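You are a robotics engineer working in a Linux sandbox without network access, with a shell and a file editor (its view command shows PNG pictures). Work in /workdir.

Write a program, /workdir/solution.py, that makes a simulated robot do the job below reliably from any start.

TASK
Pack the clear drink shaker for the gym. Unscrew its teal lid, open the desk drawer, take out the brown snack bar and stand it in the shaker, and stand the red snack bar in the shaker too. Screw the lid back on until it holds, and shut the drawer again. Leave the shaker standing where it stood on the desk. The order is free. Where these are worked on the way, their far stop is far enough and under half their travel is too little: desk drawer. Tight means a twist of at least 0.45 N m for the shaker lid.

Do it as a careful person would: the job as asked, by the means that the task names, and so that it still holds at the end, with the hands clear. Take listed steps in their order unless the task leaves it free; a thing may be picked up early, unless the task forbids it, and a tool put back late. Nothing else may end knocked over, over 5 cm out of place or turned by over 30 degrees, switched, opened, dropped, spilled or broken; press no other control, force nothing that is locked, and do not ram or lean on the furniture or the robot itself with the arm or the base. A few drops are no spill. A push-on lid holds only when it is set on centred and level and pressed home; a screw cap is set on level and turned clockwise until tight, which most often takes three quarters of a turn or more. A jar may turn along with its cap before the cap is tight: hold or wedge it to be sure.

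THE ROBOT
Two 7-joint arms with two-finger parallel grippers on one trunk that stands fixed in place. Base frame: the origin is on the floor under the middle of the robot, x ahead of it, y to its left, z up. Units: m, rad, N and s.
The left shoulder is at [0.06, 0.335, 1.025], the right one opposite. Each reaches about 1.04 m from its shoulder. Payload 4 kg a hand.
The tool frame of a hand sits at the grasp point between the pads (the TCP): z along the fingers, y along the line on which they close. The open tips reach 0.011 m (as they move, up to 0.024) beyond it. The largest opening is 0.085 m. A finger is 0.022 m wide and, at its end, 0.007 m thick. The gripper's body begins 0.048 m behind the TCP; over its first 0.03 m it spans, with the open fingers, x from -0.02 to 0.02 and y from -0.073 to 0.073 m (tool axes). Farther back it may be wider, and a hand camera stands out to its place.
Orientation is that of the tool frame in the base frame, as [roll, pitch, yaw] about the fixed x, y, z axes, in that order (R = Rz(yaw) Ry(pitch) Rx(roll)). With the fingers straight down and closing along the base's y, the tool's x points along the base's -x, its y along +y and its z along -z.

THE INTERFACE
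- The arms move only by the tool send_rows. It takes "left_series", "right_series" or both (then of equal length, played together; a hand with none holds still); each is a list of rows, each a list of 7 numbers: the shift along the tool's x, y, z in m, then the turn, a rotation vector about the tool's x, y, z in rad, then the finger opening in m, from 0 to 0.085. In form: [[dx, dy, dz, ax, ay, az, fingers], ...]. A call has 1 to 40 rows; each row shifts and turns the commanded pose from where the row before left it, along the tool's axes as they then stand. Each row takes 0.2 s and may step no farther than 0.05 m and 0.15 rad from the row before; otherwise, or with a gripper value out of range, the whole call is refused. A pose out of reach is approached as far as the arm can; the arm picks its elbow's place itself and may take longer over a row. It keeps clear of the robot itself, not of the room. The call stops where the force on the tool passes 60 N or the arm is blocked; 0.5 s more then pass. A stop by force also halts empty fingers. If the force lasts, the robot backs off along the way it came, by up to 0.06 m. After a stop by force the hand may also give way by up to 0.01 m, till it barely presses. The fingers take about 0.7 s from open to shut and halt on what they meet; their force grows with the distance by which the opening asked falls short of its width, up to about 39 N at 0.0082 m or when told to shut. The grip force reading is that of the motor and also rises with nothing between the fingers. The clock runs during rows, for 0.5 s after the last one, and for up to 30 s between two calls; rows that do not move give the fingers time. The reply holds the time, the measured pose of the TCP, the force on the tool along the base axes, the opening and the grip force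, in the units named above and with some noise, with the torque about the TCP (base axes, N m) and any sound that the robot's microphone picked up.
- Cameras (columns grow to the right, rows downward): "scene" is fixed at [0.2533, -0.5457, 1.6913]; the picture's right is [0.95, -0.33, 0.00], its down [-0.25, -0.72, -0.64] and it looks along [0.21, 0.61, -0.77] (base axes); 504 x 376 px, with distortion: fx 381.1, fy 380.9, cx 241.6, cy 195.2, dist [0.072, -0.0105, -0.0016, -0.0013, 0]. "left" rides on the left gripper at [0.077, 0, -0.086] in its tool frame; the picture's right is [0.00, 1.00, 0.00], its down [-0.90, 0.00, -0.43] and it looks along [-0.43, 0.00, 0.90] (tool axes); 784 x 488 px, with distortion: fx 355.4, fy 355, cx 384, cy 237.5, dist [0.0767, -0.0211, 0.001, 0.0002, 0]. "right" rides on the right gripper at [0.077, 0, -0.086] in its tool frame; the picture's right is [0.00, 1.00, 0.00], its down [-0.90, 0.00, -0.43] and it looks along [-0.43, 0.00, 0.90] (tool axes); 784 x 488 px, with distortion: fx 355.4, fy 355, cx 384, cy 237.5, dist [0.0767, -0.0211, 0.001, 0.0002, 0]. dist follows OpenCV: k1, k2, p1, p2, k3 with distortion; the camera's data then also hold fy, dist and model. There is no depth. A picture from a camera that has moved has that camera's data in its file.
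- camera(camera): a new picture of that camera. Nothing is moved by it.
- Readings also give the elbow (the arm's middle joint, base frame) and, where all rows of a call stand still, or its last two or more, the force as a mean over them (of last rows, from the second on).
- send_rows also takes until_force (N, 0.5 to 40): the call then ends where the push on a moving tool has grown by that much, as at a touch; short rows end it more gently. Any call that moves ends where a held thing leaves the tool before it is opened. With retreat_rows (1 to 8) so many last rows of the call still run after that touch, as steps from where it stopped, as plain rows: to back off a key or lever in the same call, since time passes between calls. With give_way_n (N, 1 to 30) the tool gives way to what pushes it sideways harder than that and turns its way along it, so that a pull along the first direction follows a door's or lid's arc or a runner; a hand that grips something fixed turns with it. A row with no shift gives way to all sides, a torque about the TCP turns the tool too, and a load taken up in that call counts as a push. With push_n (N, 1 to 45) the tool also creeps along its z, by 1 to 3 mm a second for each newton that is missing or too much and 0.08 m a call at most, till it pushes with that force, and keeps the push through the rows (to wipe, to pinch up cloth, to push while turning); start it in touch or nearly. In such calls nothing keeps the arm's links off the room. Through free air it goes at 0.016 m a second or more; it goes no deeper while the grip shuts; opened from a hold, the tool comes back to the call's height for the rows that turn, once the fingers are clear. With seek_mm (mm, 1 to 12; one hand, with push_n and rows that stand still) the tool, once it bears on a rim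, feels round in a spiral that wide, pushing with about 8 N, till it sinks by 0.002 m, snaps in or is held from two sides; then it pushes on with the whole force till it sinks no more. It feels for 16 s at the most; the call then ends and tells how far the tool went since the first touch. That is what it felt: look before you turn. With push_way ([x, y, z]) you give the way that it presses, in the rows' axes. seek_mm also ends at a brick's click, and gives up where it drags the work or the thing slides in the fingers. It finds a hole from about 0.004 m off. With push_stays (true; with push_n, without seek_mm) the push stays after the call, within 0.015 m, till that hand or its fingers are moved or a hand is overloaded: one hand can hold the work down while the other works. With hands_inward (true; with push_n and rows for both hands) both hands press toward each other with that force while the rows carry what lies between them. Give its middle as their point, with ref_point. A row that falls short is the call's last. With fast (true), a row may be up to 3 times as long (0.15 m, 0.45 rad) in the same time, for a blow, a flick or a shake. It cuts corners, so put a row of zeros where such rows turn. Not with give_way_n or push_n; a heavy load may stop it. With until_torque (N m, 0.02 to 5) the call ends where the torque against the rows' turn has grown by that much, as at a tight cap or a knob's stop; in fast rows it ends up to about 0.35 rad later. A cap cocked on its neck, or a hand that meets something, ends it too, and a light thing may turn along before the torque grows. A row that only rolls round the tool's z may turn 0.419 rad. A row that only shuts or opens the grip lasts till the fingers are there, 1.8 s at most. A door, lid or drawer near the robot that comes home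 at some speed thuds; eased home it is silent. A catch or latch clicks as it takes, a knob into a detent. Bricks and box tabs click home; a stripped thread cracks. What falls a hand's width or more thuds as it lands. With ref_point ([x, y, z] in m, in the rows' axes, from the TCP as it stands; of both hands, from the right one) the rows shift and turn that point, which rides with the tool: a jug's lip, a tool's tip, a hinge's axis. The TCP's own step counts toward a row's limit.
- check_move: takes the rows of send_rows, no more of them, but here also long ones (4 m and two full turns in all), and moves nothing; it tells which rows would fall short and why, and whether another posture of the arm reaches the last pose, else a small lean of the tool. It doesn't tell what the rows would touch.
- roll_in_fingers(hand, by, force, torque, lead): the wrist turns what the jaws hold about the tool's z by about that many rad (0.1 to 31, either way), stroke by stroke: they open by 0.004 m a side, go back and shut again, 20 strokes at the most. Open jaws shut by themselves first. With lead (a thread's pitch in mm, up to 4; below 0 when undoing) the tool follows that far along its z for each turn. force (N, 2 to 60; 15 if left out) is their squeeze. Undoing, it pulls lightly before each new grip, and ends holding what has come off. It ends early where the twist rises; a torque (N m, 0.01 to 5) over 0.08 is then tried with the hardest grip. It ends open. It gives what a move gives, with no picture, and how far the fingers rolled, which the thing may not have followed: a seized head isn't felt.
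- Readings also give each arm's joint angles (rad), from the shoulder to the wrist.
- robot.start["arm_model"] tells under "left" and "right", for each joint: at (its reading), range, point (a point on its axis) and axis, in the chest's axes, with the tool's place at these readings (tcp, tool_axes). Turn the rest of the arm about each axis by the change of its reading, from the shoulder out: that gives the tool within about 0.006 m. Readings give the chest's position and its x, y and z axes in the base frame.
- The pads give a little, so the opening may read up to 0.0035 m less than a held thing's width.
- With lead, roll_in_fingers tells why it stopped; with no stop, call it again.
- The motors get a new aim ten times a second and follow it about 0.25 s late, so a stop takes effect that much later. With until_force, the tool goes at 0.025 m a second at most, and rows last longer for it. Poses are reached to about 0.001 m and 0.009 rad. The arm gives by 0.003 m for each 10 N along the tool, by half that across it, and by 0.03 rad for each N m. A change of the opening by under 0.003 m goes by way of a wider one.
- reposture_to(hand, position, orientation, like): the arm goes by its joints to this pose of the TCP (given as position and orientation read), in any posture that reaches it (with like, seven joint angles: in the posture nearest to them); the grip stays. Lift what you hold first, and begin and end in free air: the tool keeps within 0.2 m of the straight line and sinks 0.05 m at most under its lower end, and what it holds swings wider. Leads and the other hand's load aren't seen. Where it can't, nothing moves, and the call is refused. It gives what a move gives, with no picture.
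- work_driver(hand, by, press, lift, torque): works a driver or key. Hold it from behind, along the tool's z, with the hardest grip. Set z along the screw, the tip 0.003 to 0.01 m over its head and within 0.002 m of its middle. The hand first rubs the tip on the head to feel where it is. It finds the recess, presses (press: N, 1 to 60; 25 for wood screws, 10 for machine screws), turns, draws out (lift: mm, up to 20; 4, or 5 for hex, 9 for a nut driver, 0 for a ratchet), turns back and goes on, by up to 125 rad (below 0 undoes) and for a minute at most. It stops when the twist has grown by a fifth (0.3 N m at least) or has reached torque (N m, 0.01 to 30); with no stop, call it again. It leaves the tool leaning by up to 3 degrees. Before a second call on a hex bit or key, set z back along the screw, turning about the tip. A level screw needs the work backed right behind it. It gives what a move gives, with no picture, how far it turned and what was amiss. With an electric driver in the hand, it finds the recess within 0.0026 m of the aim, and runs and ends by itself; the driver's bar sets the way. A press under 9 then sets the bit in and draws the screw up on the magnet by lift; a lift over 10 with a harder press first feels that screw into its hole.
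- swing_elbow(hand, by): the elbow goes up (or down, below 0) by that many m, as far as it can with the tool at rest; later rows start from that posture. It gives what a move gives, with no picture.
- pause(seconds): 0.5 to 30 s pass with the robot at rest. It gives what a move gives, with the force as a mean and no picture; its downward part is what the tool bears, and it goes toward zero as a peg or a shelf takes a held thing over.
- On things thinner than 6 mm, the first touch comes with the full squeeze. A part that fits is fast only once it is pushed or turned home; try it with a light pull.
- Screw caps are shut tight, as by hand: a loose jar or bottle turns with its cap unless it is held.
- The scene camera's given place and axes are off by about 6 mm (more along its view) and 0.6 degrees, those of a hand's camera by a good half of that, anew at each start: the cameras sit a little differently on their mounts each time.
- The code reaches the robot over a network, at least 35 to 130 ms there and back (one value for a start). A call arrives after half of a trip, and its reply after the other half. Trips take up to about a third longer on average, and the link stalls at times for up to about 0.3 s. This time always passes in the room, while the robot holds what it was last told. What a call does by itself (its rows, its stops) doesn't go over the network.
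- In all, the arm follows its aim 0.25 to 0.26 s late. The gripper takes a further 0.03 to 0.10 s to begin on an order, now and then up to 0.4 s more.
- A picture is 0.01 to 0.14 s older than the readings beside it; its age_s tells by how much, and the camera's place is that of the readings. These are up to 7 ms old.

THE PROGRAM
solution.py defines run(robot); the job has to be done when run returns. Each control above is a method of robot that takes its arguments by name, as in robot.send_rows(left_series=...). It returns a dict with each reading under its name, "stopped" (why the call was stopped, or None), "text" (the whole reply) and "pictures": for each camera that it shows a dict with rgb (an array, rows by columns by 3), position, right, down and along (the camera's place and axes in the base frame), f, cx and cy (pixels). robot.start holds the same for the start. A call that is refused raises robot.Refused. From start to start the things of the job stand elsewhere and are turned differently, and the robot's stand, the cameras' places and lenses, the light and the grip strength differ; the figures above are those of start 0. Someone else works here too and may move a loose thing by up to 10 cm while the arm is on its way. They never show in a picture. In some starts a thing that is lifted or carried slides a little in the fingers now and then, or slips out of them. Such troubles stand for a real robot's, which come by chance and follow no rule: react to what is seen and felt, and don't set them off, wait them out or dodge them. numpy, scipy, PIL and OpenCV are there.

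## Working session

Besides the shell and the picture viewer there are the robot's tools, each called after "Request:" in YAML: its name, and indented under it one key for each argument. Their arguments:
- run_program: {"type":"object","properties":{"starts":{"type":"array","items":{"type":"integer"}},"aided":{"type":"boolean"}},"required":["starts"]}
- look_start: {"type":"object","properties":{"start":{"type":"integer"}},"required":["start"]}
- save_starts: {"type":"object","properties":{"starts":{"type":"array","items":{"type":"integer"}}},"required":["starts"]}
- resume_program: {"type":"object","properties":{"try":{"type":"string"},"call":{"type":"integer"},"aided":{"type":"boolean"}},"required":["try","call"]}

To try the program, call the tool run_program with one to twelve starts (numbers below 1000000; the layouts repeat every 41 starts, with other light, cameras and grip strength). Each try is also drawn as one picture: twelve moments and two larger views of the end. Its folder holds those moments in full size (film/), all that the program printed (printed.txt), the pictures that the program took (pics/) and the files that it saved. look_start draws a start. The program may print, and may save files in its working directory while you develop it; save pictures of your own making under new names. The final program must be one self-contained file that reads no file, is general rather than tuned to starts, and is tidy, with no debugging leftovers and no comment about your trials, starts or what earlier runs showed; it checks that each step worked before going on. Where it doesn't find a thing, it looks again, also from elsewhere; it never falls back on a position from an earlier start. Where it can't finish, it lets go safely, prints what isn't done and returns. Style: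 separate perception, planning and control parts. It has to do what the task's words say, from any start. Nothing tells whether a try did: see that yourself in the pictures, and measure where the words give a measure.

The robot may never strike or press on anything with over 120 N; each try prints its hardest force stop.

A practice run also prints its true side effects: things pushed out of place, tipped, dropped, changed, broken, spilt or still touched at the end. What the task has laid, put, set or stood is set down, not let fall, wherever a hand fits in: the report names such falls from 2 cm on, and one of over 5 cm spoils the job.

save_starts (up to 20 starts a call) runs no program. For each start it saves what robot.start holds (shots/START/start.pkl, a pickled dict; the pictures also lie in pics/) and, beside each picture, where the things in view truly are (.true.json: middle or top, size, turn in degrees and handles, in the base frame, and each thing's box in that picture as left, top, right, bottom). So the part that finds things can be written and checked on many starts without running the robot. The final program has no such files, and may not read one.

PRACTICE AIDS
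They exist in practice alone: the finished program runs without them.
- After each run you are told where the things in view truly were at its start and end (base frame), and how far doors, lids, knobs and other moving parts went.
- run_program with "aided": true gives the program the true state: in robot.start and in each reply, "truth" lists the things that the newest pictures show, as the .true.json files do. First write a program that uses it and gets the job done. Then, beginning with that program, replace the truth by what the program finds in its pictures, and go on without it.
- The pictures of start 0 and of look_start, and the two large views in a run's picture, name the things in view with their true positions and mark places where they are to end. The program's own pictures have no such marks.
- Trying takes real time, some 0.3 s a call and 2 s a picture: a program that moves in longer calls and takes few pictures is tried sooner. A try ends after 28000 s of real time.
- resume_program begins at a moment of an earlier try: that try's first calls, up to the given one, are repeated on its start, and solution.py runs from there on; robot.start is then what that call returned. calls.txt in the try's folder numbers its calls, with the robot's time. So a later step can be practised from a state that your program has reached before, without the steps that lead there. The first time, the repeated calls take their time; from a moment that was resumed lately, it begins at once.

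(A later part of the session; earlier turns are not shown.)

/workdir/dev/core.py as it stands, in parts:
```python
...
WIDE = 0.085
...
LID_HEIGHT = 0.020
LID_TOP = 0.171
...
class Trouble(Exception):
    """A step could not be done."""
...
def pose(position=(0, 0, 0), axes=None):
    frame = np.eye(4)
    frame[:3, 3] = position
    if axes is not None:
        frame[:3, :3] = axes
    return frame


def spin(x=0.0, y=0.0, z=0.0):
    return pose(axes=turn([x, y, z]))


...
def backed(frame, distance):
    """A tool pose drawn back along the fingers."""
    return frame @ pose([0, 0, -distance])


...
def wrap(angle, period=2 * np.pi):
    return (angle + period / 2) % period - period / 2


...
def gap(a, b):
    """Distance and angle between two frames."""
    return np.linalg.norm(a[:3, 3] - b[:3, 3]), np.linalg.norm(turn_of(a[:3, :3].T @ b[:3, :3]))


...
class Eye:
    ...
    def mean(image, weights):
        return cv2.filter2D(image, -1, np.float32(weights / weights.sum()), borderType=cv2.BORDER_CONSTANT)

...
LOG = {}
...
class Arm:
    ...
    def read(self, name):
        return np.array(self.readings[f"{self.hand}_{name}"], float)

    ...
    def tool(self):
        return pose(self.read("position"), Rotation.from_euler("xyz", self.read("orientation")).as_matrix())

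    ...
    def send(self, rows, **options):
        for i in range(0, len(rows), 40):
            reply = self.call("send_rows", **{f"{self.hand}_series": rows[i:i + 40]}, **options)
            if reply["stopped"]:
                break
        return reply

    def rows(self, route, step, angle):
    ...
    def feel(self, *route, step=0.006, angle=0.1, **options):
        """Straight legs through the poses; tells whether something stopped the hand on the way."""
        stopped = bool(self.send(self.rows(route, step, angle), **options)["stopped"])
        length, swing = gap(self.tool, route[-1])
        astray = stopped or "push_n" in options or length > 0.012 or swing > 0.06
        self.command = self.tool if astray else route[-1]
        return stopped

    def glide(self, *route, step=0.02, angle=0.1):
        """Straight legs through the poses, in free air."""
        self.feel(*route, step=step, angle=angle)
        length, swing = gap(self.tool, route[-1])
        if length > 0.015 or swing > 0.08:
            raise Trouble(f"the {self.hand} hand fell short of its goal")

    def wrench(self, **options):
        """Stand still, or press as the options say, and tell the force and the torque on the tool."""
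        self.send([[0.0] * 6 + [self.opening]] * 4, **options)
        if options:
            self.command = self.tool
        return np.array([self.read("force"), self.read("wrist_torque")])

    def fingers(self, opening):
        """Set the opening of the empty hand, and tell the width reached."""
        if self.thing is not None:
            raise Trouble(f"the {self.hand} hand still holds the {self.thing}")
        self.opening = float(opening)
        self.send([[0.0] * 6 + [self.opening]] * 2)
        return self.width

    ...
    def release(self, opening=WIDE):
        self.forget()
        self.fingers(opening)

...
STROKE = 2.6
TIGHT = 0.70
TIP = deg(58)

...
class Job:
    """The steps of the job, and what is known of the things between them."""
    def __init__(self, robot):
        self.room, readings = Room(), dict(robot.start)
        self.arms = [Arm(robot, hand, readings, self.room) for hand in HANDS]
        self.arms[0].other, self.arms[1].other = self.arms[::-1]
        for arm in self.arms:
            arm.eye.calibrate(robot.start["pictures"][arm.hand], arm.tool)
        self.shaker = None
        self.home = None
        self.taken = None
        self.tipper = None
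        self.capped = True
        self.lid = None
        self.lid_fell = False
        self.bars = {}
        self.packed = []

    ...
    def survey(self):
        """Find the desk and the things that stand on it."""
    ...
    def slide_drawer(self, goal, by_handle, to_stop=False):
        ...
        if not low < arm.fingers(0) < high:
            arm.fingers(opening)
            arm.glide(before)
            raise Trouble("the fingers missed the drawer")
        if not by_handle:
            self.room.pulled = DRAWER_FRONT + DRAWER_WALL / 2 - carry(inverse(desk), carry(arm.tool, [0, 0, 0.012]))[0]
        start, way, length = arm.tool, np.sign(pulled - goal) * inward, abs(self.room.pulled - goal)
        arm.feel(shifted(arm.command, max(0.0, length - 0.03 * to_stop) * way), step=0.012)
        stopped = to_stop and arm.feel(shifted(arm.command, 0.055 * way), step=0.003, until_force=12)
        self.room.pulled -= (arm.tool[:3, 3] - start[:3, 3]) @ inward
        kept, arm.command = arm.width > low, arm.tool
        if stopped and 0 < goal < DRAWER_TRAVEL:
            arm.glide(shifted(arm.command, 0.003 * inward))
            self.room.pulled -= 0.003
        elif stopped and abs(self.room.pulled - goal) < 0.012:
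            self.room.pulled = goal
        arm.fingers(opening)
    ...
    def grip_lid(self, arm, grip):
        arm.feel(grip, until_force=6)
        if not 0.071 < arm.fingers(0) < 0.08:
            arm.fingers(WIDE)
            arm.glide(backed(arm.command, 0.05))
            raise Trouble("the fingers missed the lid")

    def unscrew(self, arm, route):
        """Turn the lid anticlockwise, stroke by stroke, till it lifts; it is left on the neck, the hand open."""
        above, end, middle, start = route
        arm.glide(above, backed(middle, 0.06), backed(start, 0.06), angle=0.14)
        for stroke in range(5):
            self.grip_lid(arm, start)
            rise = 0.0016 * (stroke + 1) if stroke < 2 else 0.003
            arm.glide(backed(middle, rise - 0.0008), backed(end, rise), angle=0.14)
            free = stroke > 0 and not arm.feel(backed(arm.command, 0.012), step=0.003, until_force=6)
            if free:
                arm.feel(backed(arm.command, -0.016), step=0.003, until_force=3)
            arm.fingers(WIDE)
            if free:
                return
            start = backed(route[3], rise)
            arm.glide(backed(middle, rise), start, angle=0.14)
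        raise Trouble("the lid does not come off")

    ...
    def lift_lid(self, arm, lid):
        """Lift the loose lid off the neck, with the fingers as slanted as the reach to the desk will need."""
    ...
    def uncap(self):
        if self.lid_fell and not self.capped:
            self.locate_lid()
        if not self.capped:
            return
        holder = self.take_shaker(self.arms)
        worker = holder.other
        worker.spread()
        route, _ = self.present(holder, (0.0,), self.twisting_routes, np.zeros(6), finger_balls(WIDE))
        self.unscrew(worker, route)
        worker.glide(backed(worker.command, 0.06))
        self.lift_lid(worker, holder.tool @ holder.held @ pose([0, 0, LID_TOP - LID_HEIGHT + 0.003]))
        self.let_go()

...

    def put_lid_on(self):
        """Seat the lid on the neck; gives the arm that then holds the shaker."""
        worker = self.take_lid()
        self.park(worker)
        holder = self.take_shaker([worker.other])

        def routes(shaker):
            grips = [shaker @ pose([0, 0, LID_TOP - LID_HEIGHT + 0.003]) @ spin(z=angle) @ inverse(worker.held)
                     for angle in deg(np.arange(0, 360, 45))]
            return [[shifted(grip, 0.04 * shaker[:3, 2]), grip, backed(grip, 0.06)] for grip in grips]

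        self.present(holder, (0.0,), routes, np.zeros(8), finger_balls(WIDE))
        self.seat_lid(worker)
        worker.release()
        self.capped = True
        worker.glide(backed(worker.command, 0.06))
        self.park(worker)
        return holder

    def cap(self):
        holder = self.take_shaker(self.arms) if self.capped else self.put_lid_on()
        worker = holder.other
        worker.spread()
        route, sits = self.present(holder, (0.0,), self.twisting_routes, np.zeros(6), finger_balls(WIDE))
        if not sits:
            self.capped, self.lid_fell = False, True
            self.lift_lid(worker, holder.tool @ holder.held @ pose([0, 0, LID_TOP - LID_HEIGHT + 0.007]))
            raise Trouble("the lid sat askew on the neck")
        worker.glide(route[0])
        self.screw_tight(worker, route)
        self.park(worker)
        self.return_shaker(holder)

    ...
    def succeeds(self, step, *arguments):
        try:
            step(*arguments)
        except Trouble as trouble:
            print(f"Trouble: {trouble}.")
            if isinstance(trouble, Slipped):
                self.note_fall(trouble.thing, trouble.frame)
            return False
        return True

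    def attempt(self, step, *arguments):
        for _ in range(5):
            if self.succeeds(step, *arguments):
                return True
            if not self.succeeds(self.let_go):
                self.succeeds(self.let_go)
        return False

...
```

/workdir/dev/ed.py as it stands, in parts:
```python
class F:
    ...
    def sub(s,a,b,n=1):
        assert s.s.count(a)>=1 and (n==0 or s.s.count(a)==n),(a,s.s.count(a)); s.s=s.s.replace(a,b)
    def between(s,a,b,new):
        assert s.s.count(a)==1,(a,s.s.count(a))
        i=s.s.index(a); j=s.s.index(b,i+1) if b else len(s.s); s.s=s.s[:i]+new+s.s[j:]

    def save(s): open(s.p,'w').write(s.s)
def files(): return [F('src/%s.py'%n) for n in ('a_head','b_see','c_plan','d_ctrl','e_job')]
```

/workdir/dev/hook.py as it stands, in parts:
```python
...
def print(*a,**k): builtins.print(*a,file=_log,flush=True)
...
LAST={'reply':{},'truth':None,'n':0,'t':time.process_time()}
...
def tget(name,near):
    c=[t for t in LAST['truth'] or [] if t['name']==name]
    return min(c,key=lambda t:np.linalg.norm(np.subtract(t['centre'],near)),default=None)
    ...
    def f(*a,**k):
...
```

```bash
cd /workdir && cat dev/hook.py | head -120; ls dev; ls runs | tail -12; sed -n 345,366p runs/037_start103/calls.txt | cut -c1-200
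```

```text
import pickle, time, builtins, sys, traceback
_log=open('log.txt','a')
def print(*a,**k): builtins.print(*a,file=_log,flush=True)
np.set_printoptions(precision=4, suppress=True, linewidth=200)
LAST={'reply':{},'truth':None,'n':0,'t':time.process_time()}
TNAME={'red bar':'snack bar','brown bar':'snack bar','shaker':'drink shaker','lid':'shaker lid'}
def where(n=2):
    names=[f.name for f in traceback.extract_stack()[:-n] if hasattr(Job,f.name) and f.name not in('run','attempt','succeeds','view','__init__','park')]
    return '/'.join(names[-2:])
def mm(v): return '('+' '.join('%.1f'%(1000*x) for x in np.ravel(v))+')'
_call=Arm.call
def call(self,name,**k):
    LAST['n']+=1; dt=time.process_time()-LAST['t']
    if dt>6: print('   cpu %.0f s'%dt,where())
    real=getattr(self.robot,name)
    class R:
        Refused=self.robot.Refused
    def spy(**kk):
        r=real(**kk); LAST['truth']=r.get('truth'); LAST['reply']=r; return r
    rb=self.robot; self.robot=R; setattr(R,name,spy)
    try: r=_call(self,name,**k)
    except Trouble as t:
        if 'like' in k:
            q=self.joints+np.linspace(0,1,9)[:,None]*(np.array(k['like'])-self.joints); c,r=arm_balls(self.chain,q,np.empty((0,4))); tips=self.chain.frames(q)[0][:,:3,3]
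            print('   !! from',self.hand,self.joints.round(2),'to',np.round(k['like'],2),'other %.3f'%(ball_distance(c,self.other.balls(bare=True))-r).min(),'room %.3f'%(self.room.distance(c)-r).min(),'z',tips[[0,4,8],2].round(2),'xy',tips[8,:2].round(2))
        print(LAST['n'],'!!',where(),t,'|',(LAST['reply'].get('stopped') or '')[:150]); raise
    finally: self.robot=rb; LAST['t']=time.process_time()
    h=self.hand; snd=[x for x in r['text'].split('\n') if x.lower().startswith(('sound','heard','micro'))]
    rows=k.get(h+'_series'); still=rows and not np.any(np.array(rows)[:,:6])
    F=np.linalg.norm(self.read('force'))
    if r['stopped'] or snd or F>12 or (still and rows[0][6]==0) or VERBOSE and name!='camera' or 'until_torque' in k:
        print(LAST['n'],h[0],where(),mm(self.tool[:3,3]),'F',self.read('force'),'Mz %.2f'%(self.read('wrist_torque')@self.tool[:3,2]),'w %.1f'%(1000*self.width),(r['stopped'] or '').replace('stopped in row','row').replace('the force on the tool','F').replace(' hand)',')').split(' changed by')[0][:70],*snd)
    for a in (self,self.other):
        if a.thing and LAST['truth']:
            mid=(a.tool@a.held)@np.array([0,0,{'shaker':.084,'lid':.01}.get(a.thing,0),1])
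            c=[t for t in LAST['truth'] if t['name']==TNAME[a.thing]]
            if c:
                t=min(c,key=lambda t:np.linalg.norm(t['centre']-mid[:3])); e=a.tool[:3,:3].T@(t['centre']-mid[:3]); key=(a.hand,a.thing,a.held.tobytes())
                if np.linalg.norm(e)<.08 and (key not in LAST or np.linalg.norm(LAST[key]-e)>.0025):
                    print(LAST['n'],'  ','SLID' if key in LAST else 'held',a.hand[0],a.thing,mm(e),'tilt',t['tilt'],where(),'F',a.read('force'),a.other.read('force')); LAST[key]=e
    seen=LAST.setdefault('seen',{}); busy={TNAME[a.thing] for a in (self,self.other) if a.thing}
    if 'drink shaker' in busy: busy|={'shaker lid','snack bar'}
    for t in LAST['truth'] or []:
        nm=t['name']
        if nm=='snack bar':
            if abs(t['centre'][2]-.79)>.008: continue
        elif nm not in('drink shaker','shaker lid') or nm=='shaker lid' and t['centre'][2]>.82: continue
        if nm in busy: seen.pop(nm,None); continue
        if nm in seen and np.linalg.norm(np.subtract(t['centre'],seen[nm][0]))>.004: print(LAST['n'],'   MOVED',nm,mm(np.subtract(t['centre'],seen[nm][0])),'since',seen[nm][1],h[0],name,where(),'hand at %.2f'%np.linalg.norm(self.tool[:3,3]-t['centre']))
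        seen[nm]=(t['centre'],LAST['n'])
    for nm in busy: seen.pop(nm,None)
    return r
Arm.call=call
_picture=Arm.picture
def picture(self,camera=None):
    p=_picture(self,camera); f='v%03d_%s_%s'%(LAST['n'],camera or self.hand,where().replace('/','-'))
    cv2.imwrite(f+'.png',p['rgb'][:,:,::-1])
    j=LAST['job']
    pickle.dump(dict(picture={k:v for k,v in p.items() if k!='rgb'},truth=LAST['truth'],tool=self.tool,width=self.width,other=self.other.balls(),own=self.balls(),thing=self.thing,held=self.held,
        other_tool=self.other.tool,other_thing=self.other.thing,other_held=self.other.held,desk=j.room.desk,pulled=j.room.pulled,capped=j.capped,packed=list(j.packed)),open(f+'.pkl','wb'))
    return p
Arm.picture=picture
_attempt=Job.attempt
def attempt(self,step,*a):
    LAST['job']=self
    pass; print('==',step.__name__,*a,'call',LAST['n'],'t',self.arms[0].readings['clock'])
    ok=_attempt(self,step,*a)
    if not ok and STOP: raise SystemExit
    return ok
Job.attempt=attempt
def tget(name,near):
    c=[t for t in LAST['truth'] or [] if t['name']==name]
    return min(c,key=lambda t:np.linalg.norm(np.subtract(t['centre'],near)),default=None)
def spied(fn,name,key,h):
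    def f(*a,**k):
        out=fn(*a,**k); F=out[0] if isinstance(out,tuple) else out; info=LOG.get(key)
        if key=='bar': info=sorted([o[0] for o in info])[::-1][:2]
        t=F is not None and name and tget(name,F[:3,3]); e=''
        if t:
            E=carry(F,[0,0,h])-t['centre']; e=mm(E)
            if key=='bar': e=mm(E@F[:3,:3])+' %.0f deg'%np.degrees(wrap(heading(F[:3,0])-deg(t['yaw']),np.pi))
            if np.linalg.norm(E)>(.006 if 'close_in' in where() or key=='held' else .025): e+=' ERR'
        print(LAST['n'],'  see',fn.__name__,where(),'None' if F is None else e or mm(F[:3,3]),np.round(info,2),out[1] if isinstance(out,tuple) else '')
        return out
    return f
find_shaker=spied(find_shaker,'drink shaker','shaker',.084); shaker_in_fingers=spied(shaker_in_fingers,'drink shaker','held',.084)
find_lid=spied(find_lid,'shaker lid','lid',.0085); find_bar=spied(find_bar,'snack bar','bar',0); find_desk=spied(find_desk,None,'desk',0)
_bif=bar_in_fingers
def bar_in_fingers(*a):
    F=_bif(*a); t=F is not None and tget('snack bar',F[:3,3])
    print(LAST['n'],'  see fin',np.round(LOG['fin'],2),mm((F[:3,3]-t['centre'])@a[1][:3,:3]) if t else 'ERR'); return F
_feel=Arm.feel
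def feel(self,*r,**k):
    a=self.tool
    if k.get('step')==0.002:
        s,l=tget('drink shaker',a[:3,3]),tget('shaker lid',a[:3,3])
        if s and l: print('   HOVER lid-shaker',mm(np.subtract(l['centre'],s['centre'])),'tilt',s['tilt'],l['tilt'],'lid err',mm((a@self.held)[:2,3]-l['centre'][:2]))
    out=_feel(self,*r,**k)
    if 'until_torque' in k: print('   STROKE %.2f'%gap(a,self.tool)[1],out)
    return out
Arm.feel=feel
VERBOSE=False; STOP=False
_run=run
def run(robot):
    try: _run(robot)
    except SystemExit: pass
    except Exception: print(traceback.format_exc())
base.py
brown.json
brown.pkl
bv.py
cache
cal.py
core.py
data.py
dbg.py
dry.py
e1.py
e10.py
e11.py
e12.py
e13.py
e14.py
e2.py
e20.py
e21.py
e22.py
e23.py
e24.py
e25.py
e26.py
e27.py
e28.py
e29.py
e3.py
e30.py
e31.py
e4.py
e5.py
e6.py
e7.py
e8.py
e9.py
ed.py
fake.py
feat.pkl
feat.py
hook.py
lg
mem.py
model.py
mont.py
o1
o2
p1.py
p2.py
p3.py
p30.py
p31.py
p32.py
p33.py
p34.py
p4.py
p5.py
ringfit.py
rv.py
sm
sm2
stub.py
t1.py
t2.py
t3.py
tb2.py
tbar.py
tcover.py
tdesk.py
th.py
tmeet.py
tsh.py
vb.py
wire.py
x1.py
x10.py
x2.py
x3.py
x4.py
x5.py
x6.py
x7.py
x8.py
x9.py
036_start30
036_start33
037_start101
037_start102
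037_start103
037_start104
037_start105
037_start106
037_start107
037_start108
037_start109
037_start110
345 707.2 s send_rows
346 710.2 s send_rows
347 711.9 s send_rows
348 716.0 s send_rows
349 717.2 s send_rows
350 721.4 s send_rows
351 722.1 s send_rows
352 723.8 s send_rows
353 728.0 s send_rows
354 728.9 s send_rows
355 730.3 s send_rows
356 731.4 s send_rows
357 732.4 s send_rows
358 733.4 s send_rows
359 734.5 s send_rows
360 735.7 s send_rows
361 736.9 s send_rows
362 738.0 s send_rows
363 740.6 s reposture_to
364 743.1 s reposture_to
365 743.9 s send_rows
366 743.9 s camera
```

```bash
cd /workdir && ls runs/037_start103 | grep -v '^v' ; sed -n '/== cap/,$p' runs/037_start103/log.txt | cut -c1-170 | tail -40; cat dev/x10.py | cut -c1-200 | head -40
```

```text
calls.txt
film
film.png
log.txt
pics
printed.txt
solution.py
== cap call 288 t 588.2
297   see find_lid take_lid/close_in (0.1 0.5 -3.0) [0.97 0.85] 
299   see find_lid take_lid/close_in (0.3 0.5 -3.0) [0.98 0.85] 
302 r take_lid/grip_lid (643.2 -314.2 797.7) F [-0.8 -0.3  0.2] Mz -0.01 w 75.0 
303    held r lid (0.8 -0.2 -2.1) tilt 0 put_lid_on/take_lid F [0.1 0.1 0.2] [0.2 0.1 0.5]
312   see find_shaker take_shaker/close_in (2.8 0.5 0.0) [ 0.99  0.81 -0.  ] 
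314   see find_shaker take_shaker/close_in (0.7 0.2 0.0) [0.99 0.69 0.  ] 
317   see shaker_in_fingers take_shaker/grip_shaker (0.6 -0.1 0.3) [1.   1.23] False
318 l take_shaker/grip_shaker (902.1 204.1 855.5) F [-0.3 -0.1  0.5] Mz -0.02 w 78.9 
319    held l shaker (0.1 0.7 0.1) tilt 0 take_shaker/grip_shaker F [-0.6  0.  -2.6] [-0.4 -0.6  0.4]
329   see shaker_in_fingers present/watch_shaker (-0.1 0.2 0.9) [1.   1.19] False
330    held l shaker (0.0 -0.0 -0.0) tilt 0 put_lid_on/seat_lid F [ 0.6  0.  -2.1] [-0.7 -0.5  0.4]
331 r put_lid_on/seat_lid (579.7 -139.7 1022.3) F [0.5 0.3 1. ] Mz 0.01 w 75.0 
   HOVER lid-shaker (0.0 0.0 107.0) tilt 0 0 lid err (0.0 -0.3)
332 r put_lid_on/seat_lid (579.2 -139.7 993.6) F [-0.6  0.1 -1.2] Mz -0.00 w 75.0 row 17 (right): F
333   see shaker_in_fingers seat_lid/watch_shaker (-0.3 0.4 -0.1) [1.   1.29] True
334    held l shaker (-0.4 -0.1 0.4) tilt 0 cap/put_lid_on F [ 0.5  0.3 -1.2] [-0.4 -0.1 -0.1]
344   see shaker_in_fingers present/watch_shaker (-0.1 0.2 0.8) [1.   1.37] True
345    held l shaker (-0.7 -0.2 0.2) tilt 0 cap F [ 0.2  0.8 -2.6] [ 0.1 -0.3  0.4]
347 r screw_tight/grip_lid (580.7 -140.7 991.3) F [-0.5  1.   1. ] Mz -0.01 w 75.1 
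348 r cap/screw_tight (581.2 -140.9 989.1) F [-0.3 -0.4  4.2] Mz -0.08 w 75.1 
   STROKE 2.30 False
352 r screw_tight/grip_lid (580.3 -141.3 988.4) F [-0.8 -0.5  0.7] Mz 0.04 w 74.9 
353 r cap/screw_tight (581.7 -140.3 987.1) F [ 1.1 -0.2  1.7] Mz 0.34 w 74.9 row 18 (right): the torque grew by the amount asked; the commanded pos
   STROKE 2.13 True
366   see shaker_in_fingers return_shaker/watch_shaker (-0.5 1.0 -0.4) [1.   0.89] True
367    held l shaker (0.1 0.2 0.9) tilt 1 cap/return_shaker F [-0.2  0.3 -2.1] [-0.5  0.5 -0.5]
369 l cap/return_shaker (906.3 200.6 855.9) F [ 1.   0.3 -0.5] Mz -0.03 w 79.0 row 6 (left): F
== shut_drawer call 372 t 759.1
382 l shut_drawer/slide_drawer (297.2 4.7 726.1) F [-0.7  0.5  0.1] Mz 0.04 w 26.1 
394 l shut_drawer/slide_drawer (415.3 -139.4 669.0) F [-0.2  0.5  0.3] Mz -0.04 w 33.7 row 11 (left): F
396 l shut_drawer/slide_drawer (413.0 -138.2 673.1) F [2.3 0.7 5. ] Mz 0.32 w 12.0 
397 l shut_drawer/slide_drawer (512.5 -138.2 672.8) F [-7.7  5.5  9.1] Mz 0.30 w 12.0 
398 l shut_drawer/slide_drawer (549.8 -138.1 673.1) F [-2.3  1.   2.3] Mz 0.32 w 12.0 row 17 (left): F heard: thud
== check_shaker call 401 t 822.0
408   see find_shaker locate_shaker/search_desk (4.0 -6.0 0.0) [0.85 0.88 0.  ] 
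== let_go call 408 t 833.6
All done.

def run(robot):
    j=Job(robot); LAST['job']=j; j.survey(); j.open_drawer(); print('pulled',j.room.pulled)
    j.attempt(j.take_bar,'brown bar')
```

```bash
cd /workdir && cat > solution.py <<'EOF'
import numpy as np
from scipy.spatial.transform import Rotation
def run(robot):
    def tw(r):
        R=Rotation.from_euler('xyz',r['right_orientation']).as_matrix()
        return float(np.dot(r['right_wrist_torque'],R[:,2])), float(np.dot(r['left_wrist_torque'],R[:,2]))
    r=robot.send_rows(right_series=[[0]*6+[0]]*3)
    print('w',r['right_width'],r['left_width'],tw(r))
    out=[]
    for i in range(22):
        r=robot.send_rows(right_series=[[0,0,0,0,0,-0.015,0]]+[[0]*7]*2)
        out.append('%.2f/%.2f'%tw(r))
    print(' '.join(out))
EOF
```

```text
(no output)
```

Request:
resume_program:
  try: "037_start103"
  call: 361

```text
start 103: the program ran to its end; ended at 765 s after 23 calls; force stops 0; side effects: shaker was pushed out of place; shaker is still touched; shaker/cap is still touched; picture: runs/038_start103/film.png
truly, at the start (base frame, m): drink shaker middle [0.902, 0.203, 0.864], turned -143.0 degrees; desk drawer middle [0.745, 0.109, 0.661], slid to 0.0 (shut 0.0, open 0.3); snack bar middle [0.795, -0.013, 0.79], turned 118.0 degrees
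truly, at the end (base frame, m): drink shaker middle [0.583, -0.142, 0.899], turned -176.0 degrees; desk drawer middle [0.445, 0.109, 0.661], slid to 0.3 (shut 0.0, open 0.3); snack bar middle [0.573, -0.129, 0.879], turned -96.0 degrees; snack bar middle [0.577, -0.153, 0.88], turned -95.0 degrees; shaker lid middle [0.585, -0.138, 0.99], turned 133.0 degrees; pen middle [0.43, -0.136, 0.651], turned 10.0 degrees
truly, parts that move: desk drawer slides from 0 (shut) to 300 (open) mm: 0 at the start, 0 to 300 on the way, 300 at the end; laptop lid turns from 0 (shut) to 125 (open) degrees: -0 at the start, -0 to -0 on the way, -0 at the end; desk lamp switch slides from 0 (shut) to 4 (open) mm: -0 at the start, -0 to -0 on the way, -0 at the end
w 0.0751 0.0786 (-0.02100491743710469, 0.007834040232721504)
-0.02/-0.02 0.01/0.00 0.01/-0.02 -0.04/-0.02 -0.00/-0.00 0.04/0.01 -0.01/0.01 0.04/-0.01 0.04/-0.03 0.05/-0.07 0.08/-0.14 0.09/-0.09 0.03/-0.01 0.02/-0.00 0.02/-0.04 0.05/-0.08 -0.01/-0.04 0.03/-0.04 -0.01/-0.00 0.01/-0.02 0.07/0.01 0.01/-0.00
```

```bash
cd /workdir && cat > solution.py <<'EOF'
import numpy as np
from scipy.spatial.transform import Rotation
def run(robot):
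    def tw(r):
        R=Rotation.from_euler('xyz',r['right_orientation']).as_matrix()
        t={x['name']:x for x in r.get('truth') or []}
        s,l=t.get('drink shaker'),t.get('shaker lid')
        return '%.2f/%.2f h%.1f s%s l%s'%(np.dot(r['right_wrist_torque'],R[:,2]),np.dot(r['left_wrist_torque'],R[:,2]),np.degrees(np.arctan2(R[1,0],R[0,0])),s and s['yaw'],l and l['yaw'])
    print('start',tw(robot.start))
    r=robot.send_rows(right_series=[[0]*6+[0]]*3)
    print('w',r['right_width'],r['left_width'],tw(r))
    for i in range(16):
        r=robot.send_rows(right_series=[[0,0,0,0,0,0.02,0]]+[[0]*7]*2)
        print('+',tw(r))
        if abs(float(tw(r).split('/')[0]))>0.75: break
    for i in range(24):
        r=robot.send_rows(right_series=[[0,0,0,0,0,-0.02,0]]+[[0]*7]*2)
        print('-',tw(r))
EOF
```

```text
(no output)
```

Request:
resume_program:
  try: "037_start103"
  call: 361
  aided: true

```text
start 103: the program ran to its end; ended at 785 s after 41 calls; force stops 0; side effects: shaker was pushed out of place; shaker is still touched; shaker/cap is still touched; picture: runs/039_start103/film.png
truly, at the start (base frame, m): drink shaker middle [0.902, 0.203, 0.864], turned -143.0 degrees; desk drawer middle [0.745, 0.109, 0.661], slid to 0.0 (shut 0.0, open 0.3); snack bar middle [0.795, -0.013, 0.79], turned 118.0 degrees
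truly, at the end (base frame, m): drink shaker middle [0.584, -0.141, 0.898], turned -176.0 degrees; desk drawer middle [0.445, 0.109, 0.661], slid to 0.3 (shut 0.0, open 0.3); snack bar middle [0.575, -0.129, 0.878], turned -96.0 degrees; snack bar middle [0.578, -0.153, 0.88], turned -95.0 degrees; shaker lid middle [0.584, -0.139, 0.99], turned 123.0 degrees; pen middle [0.43, -0.136, 0.651], turned 10.0 degrees
truly, parts that move: desk drawer slides from 0 (shut) to 300 (open) mm: 0 at the start, 0 to 300 on the way, 300 at the end
start 0.02/0.00 h12.8 s-176.0 l114.0
w 0.0751 0.0786 -0.02/0.01 h12.9 s-176.0 l114.0
+ -0.00/0.03 h11.7 s-176.0 l113.0
+ -0.03/0.04 h10.5 s-176.0 l112.0
+ -0.01/0.05 h9.4 s-176.0 l111.0
+ -0.03/-0.02 h8.3 s-176.0 l110.0
+ -0.02/0.01 h7.1 s-176.0 l108.0
+ -0.05/0.01 h6.0 s-176.0 l107.0
+ -0.03/0.06 h4.9 s-176.0 l106.0
+ -0.03/0.05 h3.8 s-176.0 l105.0
+ -0.07/0.07 h2.7 s-176.0 l104.0
+ -0.01/0.02 h1.2 s-176.0 l102.0
+ -0.01/-0.02 h0.0 s-176.0 l101.0
+ -0.02/0.07 h-1.1 s-176.0 l100.0
+ 0.01/0.02 h-2.2 s-176.0 l99.0
+ -0.03/0.01 h-3.3 s-176.0 l98.0
+ -0.04/0.06 h-4.3 s-176.0 l97.0
+ -0.00/0.02 h-5.8 s-176.0 l95.0
- 0.01/-0.04 h-4.4 s-176.0 l97.0
- -0.00/-0.01 h-3.4 s-176.0 l98.0
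- 0.05/-0.05 h-2.3 s-175.0 l99.0
- 0.06/-0.07 h-1.3 s-175.0 l100.0
- 0.08/-0.05 h-0.1 s-176.0 l101.0
- 0.03/-0.02 h0.7 s-176.0 l102.0
- 0.02/-0.05 h2.2 s-176.0 l103.0
- 0.04/-0.04 h3.6 s-176.0 l105.0
- 0.03/-0.02 h4.5 s-176.0 l106.0
- 0.01/-0.02 h5.8 s-176.0 l107.0
- 0.04/0.01 h6.9 s-176.0 l108.0
- -0.00/0.02 h8.2 s-176.0 l110.0
- 0.04/0.02 h9.1 s-176.0 l110.0
- -0.06/-0.01 h10.4 s-176.0 l112.0
- 0.01/-0.01 h11.3 s-176.0 l113.0
- 0.01/-0.03 h12.6 s-176.0 l114.0
- 0.00/-0.03 h13.7 s-176.0 l115.0
- -0.02/0.00 h14.9 s-176.0 l116.0
- -0.00/-0.05 h16.2 s-176.0 l118.0
- 0.05/-0.01 h17.3 s-176.0 l119.0
- 0.01/-0.02 h18.4 s-176.0 l120.0
- 0.08/-0.07 h19.7 s-176.0 l121.0
- 0.05/-0.08 h20.7 s-176.0 l122.0
- 0.07/-0.06 h21.8 s-176.0 l123.0
```

```bash
cd /workdir && cat > dev/x11.py <<'EOF'

def probe(arm,step,n):
    out=[]
    for i in range(n):
        arm.feel(arm.command@spin(z=step),angle=0.02); F=arm.wrench()
        s,l=tget('drink shaker',arm.tool[:3,3]),tget('shaker lid',arm.tool[:3,3])
        out.append('%.2f(%s)'%(F[1]@arm.tool[:3,2], s and l and int(wrap(l['yaw']-s['yaw'],360))))
    builtins.print('probe',step,' '.join(out), s and l and round(l['centre'][2]-s['centre'][2],4))
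_un=Job.unscrew
def unscrew(self,arm,route):
    above,end,middle,start=route
    arm.glide(above, backed(middle, 0.06), backed(start, 0.06), angle=0.14)
    self.grip_lid(arm,start); probe(arm,-0.02,14); arm.fingers(WIDE); arm.glide(backed(start,0.06),backed(middle,0.06),above,angle=0.14)
    _un(self,arm,route)
Job.unscrew=unscrew
_st=Job.screw_tight
def screw_tight(self,arm,route):
    _st(self,arm,route)
    self.grip_lid(arm,backed(arm.command,-0.06)); probe(arm,-0.02,20); arm.fingers(WIDE); arm.glide(backed(arm.command,0.06))
Job.screw_tight=screw_tight
def run(robot):
    j=Job(robot); LAST['job']=j; j.survey(); j.attempt(j.uncap); j.attempt(j.cap)
EOF
./build x11
```

```text
(no output)
```

Request:
run_program:
  starts: [103,0]
  aided: true

```text
start 103: the program ran to its end; ended at 415 s after 224 calls; force stops 0; side effects: none; picture: runs/040_start103/film.png
truly, at the start (base frame, m): drink shaker middle [0.902, 0.203, 0.864], turned -143.0 degrees; desk drawer middle [0.745, 0.109, 0.661], slid to 0.0 (shut 0.0, open 0.3); snack bar middle [0.795, -0.013, 0.79], turned 118.0 degrees
truly, at the end (base frame, m): drink shaker middle [0.903, 0.202, 0.864], turned -143.0 degrees; desk drawer middle [0.745, 0.109, 0.661], slid to 0.0 (shut 0.0, open 0.3); snack bar middle [0.795, -0.013, 0.79], turned 118.0 degrees; shaker lid middle [0.903, 0.202, 0.942], turned -128.0 degrees; laptop charger cord middle [1.098, 0.055, 0.795]; laptop lid middle [1.056, -0.043, 0.795], turned to -0.0 degrees (shut 0.0, open 125.0); laptop middle [1.056, -0.043, 0.786], turned 0.0 degrees
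truly, parts that move: desk drawer slides from 0 (shut) to 300 (open) mm: 0 at the start, 0 to 0 on the way, 0 at the end; laptop lid turns from 0 (shut) to 125 (open) degrees: -0 at the start, -0 to -0 on the way, -0 at the end; desk lamp switch slides from 0 (shut) to 4 (open) mm: -0 at the start, -0 to -0 on the way, -0 at the end
probe -0.02 0.26(0) 0.34(0) 0.42(1) 0.65(3) 0.84(4) 0.52(5) 0.40(5) 0.52(6) 0.59(8) 0.45(9) 0.58(11) 0.37(12) 0.45(13) 0.10(14) 0.077
probe -0.02 0.30(-6) 0.56(-6) 0.42(-5) 0.43(-4) 0.77(-3) 0.22(-2) 0.19(-1) 0.53(1) 0.11(2) 0.43(3) 0.12(5) 0.20(6) 0.13(6) 0.11(8) 0.23(9) 0.01(10) -0.02(12) 0.07(14) 0.05(15) 0.06(16) 0.078

start 0: the program ran to its end; ended at 400 s after 219 calls; force stops 0; side effects: none; picture: runs/040_start0/film.png
truly, at the start (base frame, m): drink shaker middle [0.837, 0.203, 0.864], turned 36.0 degrees; desk drawer middle [0.795, 0.059, 0.661], slid to 0.0 (shut 0.0, open 0.3); snack bar middle [0.667, 0.094, 0.79], turned 70.0 degrees
truly, at the end (base frame, m): drink shaker middle [0.841, 0.197, 0.864], turned 35.0 degrees; desk drawer middle [0.795, 0.059, 0.661], slid to 0.0 (shut 0.0, open 0.3); snack bar middle [0.667, 0.094, 0.79], turned 70.0 degrees; shaker lid middle [0.841, 0.197, 0.942], turned 88.0 degrees
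truly, parts that move: desk drawer slides from 0 (shut) to 300 (open) mm: 0 at the start, 0 to 0 on the way, 0 at the end; laptop lid turns from 0 (shut) to 125 (open) degrees: -0 at the start, -0 to -0 on the way, -0 at the end; desk lamp switch slides from 0 (shut) to 4 (open) mm: -0 at the start, -0 to -0 on the way, -0 at the end
probe -0.02 0.31(0) 0.36(1) 0.52(2) 0.78(4) 0.21(5) 0.81(6) 0.81(7) 0.36(8) 0.26(10) 0.24(11) 0.59(12) 0.20(13) 0.29(15) 0.06(16) 0.078
probe -0.02 0.52(32) 0.22(32) 0.28(33) 0.15(34) 0.10(35) 0.09(36) 0.06(38) 0.11(40) 0.28(41) 0.03(42) 0.09(43) 0.03(44) 0.02(46) 0.23(47) -0.03(48) 0.03(49) -0.01(50) -0.03(52) -0.03(53) -0.07(54) 0.078
```

View /workdir/runs/039_start103/film.png

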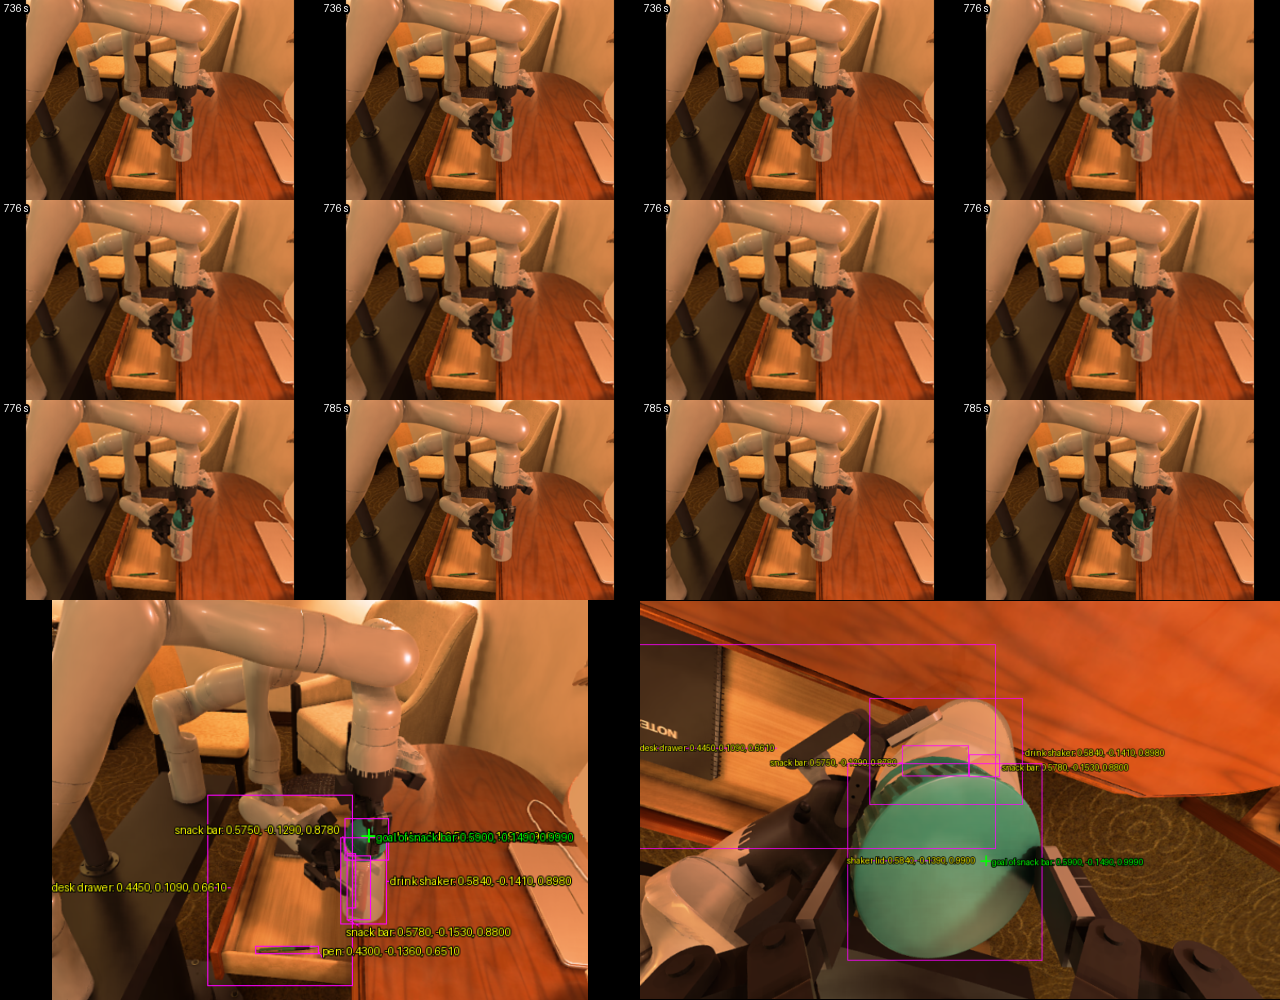

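```bash
cd /workdir && cat > dev/x11.py <<'EOF'

def probe(arm,step,n,limit=9):
    out=[]; M=[]
    for i in range(n):
        r=arm.send(arm.rows([arm.command@spin(z=step)],0.006,0.015)); arm.command=arm.command@spin(z=step)
        a=arm.read('wrist_torque')@arm.tool[:3,2]; F=arm.wrench(); b=F[1]@arm.tool[:3,2]; c=arm.other.read('wrist_torque')@arm.tool[:3,2]
        s,l=tget('drink shaker',arm.tool[:3,3]),tget('shaker lid',arm.tool[:3,3])
        out.append('%s:%.2f,%.2f'%(s and l and int(wrap(l['yaw']-s['yaw'],360)),a,b)+(' CRACK' if 'crack' in r['text'] else ''))
        M.append(abs(b))
        if np.mean(M[-3:])>limit: break
    builtins.print('probe',step,' '.join(out), s and l and round(l['centre'][2]-s['centre'][2],4))
def screw_tight(self, arm, route):
    _, start, middle, end = route
    for _ in range(6):
        self.grip_lid(arm, start)
        stopped = arm.feel(middle, end @ spin(z=-0.3), step=0.02, angle=0.14, push_n=5, until_torque=0.35)
        if stopped: break
        arm.fingers(WIDE); arm.glide(middle, start, angle=0.14)
    arm.fingers(WIDE); arm.glide(middle, start, angle=0.14); self.grip_lid(arm, start)
    probe(arm,0.03,45,1.6); probe(arm,-0.03,30)
    arm.fingers(WIDE); arm.glide(backed(arm.command,0.06))
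Job.screw_tight=screw_tight
def run(robot):
    j=Job(robot); LAST['job']=j; j.survey(); j.attempt(j.uncap); j.attempt(j.cap)
EOF
./build x11
```

```text
(no output)
```

Request:
run_program:
  starts: [103,0]
  aided: true

```text
start 103: the program ran to its end; ended at 426 s after 231 calls; force stops 0; side effects: none; picture: runs/041_start103/film.png
truly, at the start (base frame, m): drink shaker middle [0.902, 0.203, 0.864], turned -143.0 degrees; desk drawer middle [0.745, 0.109, 0.661], slid to 0.0 (shut 0.0, open 0.3); snack bar middle [0.795, -0.013, 0.79], turned 118.0 degrees
truly, at the end (base frame, m): drink shaker middle [0.906, 0.201, 0.864], turned -143.0 degrees; desk drawer middle [0.745, 0.109, 0.661], slid to 0.0 (shut 0.0, open 0.3); snack bar middle [0.795, -0.013, 0.79], turned 118.0 degrees; shaker lid middle [0.906, 0.201, 0.942], turned -116.0 degrees; laptop charger cord middle [1.098, 0.055, 0.795]; laptop lid middle [1.056, -0.043, 0.795], turned to -0.0 degrees (shut 0.0, open 125.0); laptop middle [1.056, -0.043, 0.786], turned 0.0 degrees
truly, parts that move: desk drawer slides from 0 (shut) to 300 (open) mm: 0 at the start, 0 to 0 on the way, 0 at the end; laptop lid turns from 0 (shut) to 125 (open) degrees: -0 at the start, -0 to -0 on the way, -0 at the end; desk lamp switch slides from 0 (shut) to 4 (open) mm: -0 at the start, -0 to -0 on the way, -0 at the end
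probe 0.03 1:-0.48,-0.23 -1:-0.55,-0.54 -2:-0.54,-0.49 -4:-0.56,-0.26 -5:-0.20,-0.13 -7:-0.69,-0.34 -9:-0.75,-0.20 -10:-0.71,-0.73 -12:-0.77,-0.65 -14:-0.66,-0.81 -15:-0.79,-0.54 -15:-0.74,-0.81 -15:-1.40,-1.17 -15:-1.95,-1.76 -16:-2.22,-2.25 0.077
probe -0.03 -16:-2.04,-1.98 -16:-1.49,-1.39 -15:-0.84,-0.86 -15:-0.21,-0.86 -15:0.05,0.04 -15:0.39,0.38 -15:0.76,0.68 -13:0.81,0.70 -12:0.85,0.53 -10:0.84,0.75 -8:0.83,0.69 -6:0.73,0.72 -4:0.70,0.15 -3:0.66,0.46 -1:0.23,0.23 1:0.26,0.51 3:0.37,0.29 5:0.32,0.01 6:0.19,0.24 8:0.19,-0.03 11:0.09,0.21 12:0.02,-0.06 14:-0.03,0.04 16:0.03,0.06 18:0.03,-0.03 20:0.05,0.03 22:0.07,0.03 24:0.05,0.04 26:0.07,0.05 27:0.11,0.05 0.078

start 0: the program ran to its end; ended at 444 s after 244 calls; force stops 0; side effects: none; picture: runs/041_start0/film.png
truly, at the start (base frame, m): drink shaker middle [0.837, 0.203, 0.864], turned 36.0 degrees; desk drawer middle [0.795, 0.059, 0.661], slid to 0.0 (shut 0.0, open 0.3); snack bar middle [0.667, 0.094, 0.79], turned 70.0 degrees
truly, at the end (base frame, m): drink shaker middle [0.84, 0.202, 0.864], turned 34.0 degrees; desk drawer middle [0.795, 0.059, 0.661], slid to 0.0 (shut 0.0, open 0.3); snack bar middle [0.667, 0.094, 0.79], turned 70.0 degrees; shaker lid middle [0.84, 0.202, 0.942], turned 99.0 degrees
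truly, parts that move: desk drawer slides from 0 (shut) to 300 (open) mm: 0 at the start, 0 to 0 on the way, 0 at the end; laptop lid turns from 0 (shut) to 125 (open) degrees: -0 at the start, -0 to -0 on the way, -0 at the end; desk lamp switch slides from 0 (shut) to 4 (open) mm: -0 at the start, -0 to -0 on the way, -0 at the end
probe 0.03 38:-0.47,-0.26 37:-0.53,-0.27 35:-0.44,-0.40 33:-0.64,-0.36 32:-0.68,-0.51 30:-0.65,-0.62 29:-0.80,-0.81 28:-0.81,-0.84 26:-0.85,-0.52 25:-0.74,-0.84 23:-0.78,-0.83 23:-1.10,-1.00 22:-1.21,-1.28 23:-1.31,-1.33 22:-1.52,-1.34 22:-1.59,-1.53 22:-1.26,-1.01 22:-1.19,-1.28 22:-1.43,-1.39 22:-1.60,-1.79 22:-1.92,-1.75 0.077
probe -0.03 23:-1.23,-1.24 23:-0.91,-0.93 23:-0.37,-0.64 22:0.09,0.31 22:0.52,0.38 24:0.83,0.73 25:0.78,0.65 26:0.81,0.80 28:0.87,0.56 30:0.73,0.64 33:0.68,0.46 34:0.62,0.53 36:0.40,0.22 38:0.54,0.41 40:0.27,0.35 42:0.32,0.29 43:0.36,0.00 45:0.17,0.30 46:0.23,0.19 48:0.14,0.18 50:0.06,0.13 52:0.08,0.05 54:0.00,-0.03 55:0.00,0.00 57:0.09,0.06 59:0.09,0.11 61:0.09,0.05 62:0.04,0.08 64:0.08,0.07 65:0.09,0.06 0.078
```

```bash
cd /workdir && grep -h -i "crack\|heard" runs/041_*/log.txt | cut -c1-160 | head; for d in runs/03[567]_*; do echo -n "$(basename $d | cut -c5-):" $(grep STROKE $d/log.txt | awk '{printf "%s ", $2}') "| "; done; echo; grep -h "heard" runs/03[567]_*/log.txt | awk '{print $3, $NF}' | sort | uniq -c
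```

```text
start34: 2.30 2.17 | start35: 2.30 2.14 | start36: 2.30 2.13 | start37: 2.31 2.14 | start38: 2.30 2.12 | start39: 2.30 2.14 | start10: 2.30 2.13 | start12: 2.30 2.13 | start16: 2.31 2.14 | start20: 2.30 2.15 | start30: 2.30 2.12 | start33: 2.30 2.19 | start101: 2.30 2.22 | start102: 2.30 2.12 | start103: 2.30 2.13 | start104: 2.29 2.14 | start105: 2.30 2.20 | start106: 2.30 2.14 | start107: 2.30 2.15 | start108: 2.30 2.13 | start109: 2.30 2.13 | start110: 2.30 2.12 | 
     21 shut_drawer/slide_drawer thud
```

```bash
cd /workdir && cp -r src src_bak5 && cd dev && cat ed.py && python - <<'EOF'
from ed import *
a,b,c,d,e=files()
e.sub("TIGHT = 0.70\n","FIRM_TWIST, FULL_TWIST = 0.65, 1.05\n")
e.between("    def screw_tight(self, arm, route):","    def put_lid_on(self):",'''    def screw_tight(self, arm, route):
        """Turn the lid clockwise, stroke by stroke, till it meets its stop or the pads slip under a firm twist."""
        _, start, middle, end = route
        firm, tight = 0, False
        for _ in range(6):
            self.grip_lid(arm, start)
            stiff = arm.feel(middle, end @ spin(z=-0.3), step=0.02, angle=0.14, push_n=5, until_torque=0.35)
            self.wound += gap(start, arm.tool)[1]
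            for _ in range(min(24, int(gap(arm.tool, end)[1] / 0.025)) if stiff else 0):
                arm.feel(arm.command @ spin(z=0.025), angle=0.013)
                twist = -arm.read("wrist_torque") @ arm.tool[:3, 2]
                firm += twist > FIRM_TWIST
                tight = twist > FULL_TWIST or firm >= 20
                LOG["twist"] = LOG.get("twist", []) + [round(twist, 2)]
                if tight:
                    break
            arm.fingers(WIDE)
            if tight:
                return arm.glide(backed(arm.command, 0.06))
            arm.glide(middle, start, angle=0.14)
        arm.glide(backed(arm.command, 0.06))
        raise Trouble("the lid does not get tight")

''')
e.sub('''        worker.release()
        self.capped = True
''','''        worker.release()
        self.capped, self.wound = True, 0.0
''')
e.sub('''        self.capped = True
        self.lid = None
''','''        self.capped = True
        self.wound = np.inf
        self.lid = None
''')
e.sub('''        if not sits:
            self.capped, self.lid_fell = False, True
            self.lift_lid(worker, holder.tool @ holder.held @ pose([0, 0, LID_TOP - LID_HEIGHT + 0.007]))
            raise Trouble("the lid sat askew on the neck")
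        worker.glide(route[0])
        self.screw_tight(worker, route)
''','''        if sits:
            worker.glide(route[0])
            self.screw_tight(worker, route)
        if sits and self.wound < np.pi / 2:
            self.unscrew(worker, route)
        if not sits or self.wound < np.pi / 2:
            self.capped, self.lid_fell = False, True
            self.lift_lid(worker, holder.tool @ holder.held @ pose([0, 0, LID_TOP - LID_HEIGHT + 0.007]))
            raise Trouble("the lid sat askew on the neck")
''')
e.sub('''            arm.fingers(WIDE)
            if free:
                return
''','''            arm.fingers(WIDE)
            if free:
                return arm.glide(backed(arm.command, 0.06))
''')
e.sub('''        self.unscrew(worker, route)
        worker.glide(backed(worker.command, 0.06))
''','''        self.unscrew(worker, route)
''')
e.sub("it is left on the neck, the hand open.","it is left on the neck, the hand above it.")
e.sub("step=0.003, until_force=12)","step=0.0014, until_force=12)")
e.save()
EOF
grep -n "LOG" ../src/*.py | cut -c1-140; awk 'length>120' ../src/*.py
```

```text
class F:
    def __init__(s,p): s.p='/workdir/'+p; s.s=open(s.p).read()
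    def __enter__(s): return s
    def __exit__(s,e,*a):
        if e is None: open(s.p,'w').write(s.s)
    def sub(s,a,b,n=1):
        assert s.s.count(a)>=1 and (n==0 or s.s.count(a)==n),(a,s.s.count(a)); s.s=s.s.replace(a,b)
    def between(s,a,b,new):
        assert s.s.count(a)==1,(a,s.s.count(a))
        i=s.s.index(a); j=s.s.index(b,i+1) if b else len(s.s); s.s=s.s[:i]+new+s.s[j:]

    def save(s): open(s.p,'w').write(s.s)
def files(): return [F('src/%s.py'%n) for n in ('a_head','b_see','c_plan','d_ctrl','e_job')]
../src/b_see.py:242:    LOG["desk"] = score
../src/b_see.py:383:    LOG["shaker"] = score, match, frame[2, 3] - DESK_TOP
../src/b_see.py:411:    LOG["held"] = line.max(), match
../src/b_see.py:420:    LOG["lid"] = score, match
../src/b_see.py:545:    LOG["bar"] = options
../src/b_see.py:570:    LOG["fin"] = match(swung[None])[0], *turn_of(pads[:3, :3].T @ swung[:3, :3])[:2]
../src/b_see.py:572:LOG = {}
../src/e_job.py:632:                LOG["twist"] = LOG.get("twist", []) + [round(twist, 2)]
```

```bash
cd /workdir/dev && python - <<'EOF'
from ed import *
a,b,c,d,e=files()
e.sub("            stiff = arm.feel(middle, end @ spin(z=-0.3), step=0.02, angle=0.14, push_n=5, until_torque=0.35)\n",
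"            stiff = firm or arm.feel(middle, end @ spin(z=-0.3), step=0.02, angle=0.14, push_n=5, until_torque=0.35)\n")
e.sub("        except Trouble as trouble:\n            print(f\"Trouble","        except (Trouble, ValueError, IndexError, cv2.error) as trouble:\n            print(f\"Trouble")
e.save()
with F('dev/hook.py') as h:
    h.sub("VERBOSE=False; STOP=False","""_st=Job.screw_tight
def screw_tight(self,*a):
    LOG['twist']=[]
    try: return _st(self,*a)
    finally: print('   TWIST',' '.join('%.2f'%x for x in LOG['twist']),'wound %.2f'%self.wound)
Job.screw_tight=screw_tight
VERBOSE=False; STOP=False""")
EOF
cd ..; ./build; cat dev/sm2; awk 'length>120' src/*.py
```

```text
#!/bin/bash
# shorter summary: leaves out small slides
/workdir/dev/sm $1 ${2:-130} | grep -v -e '!! from' -e 'cpu ' | awk -F'[()]' '/SLID/{split($2,a," "); if (a[1]*a[1]+a[2]*a[2]+a[3]*a[3]<150) next} /find_bar.*close_in.*ERR/{split($2,a," "); if (a[1]*a[1]+4*a[2]*a[2]<220) next} {print}' | uniq
grep -h STROKE /workdir/runs/$1_start*/log.txt | awk '{printf "%s%s ", $2, ($3=="True"?"T|":"")}'; echo; grep -c HOVER /workdir/runs/$1_start*/log.txt | cut -d: -f2 | tr '\n' ' '
```

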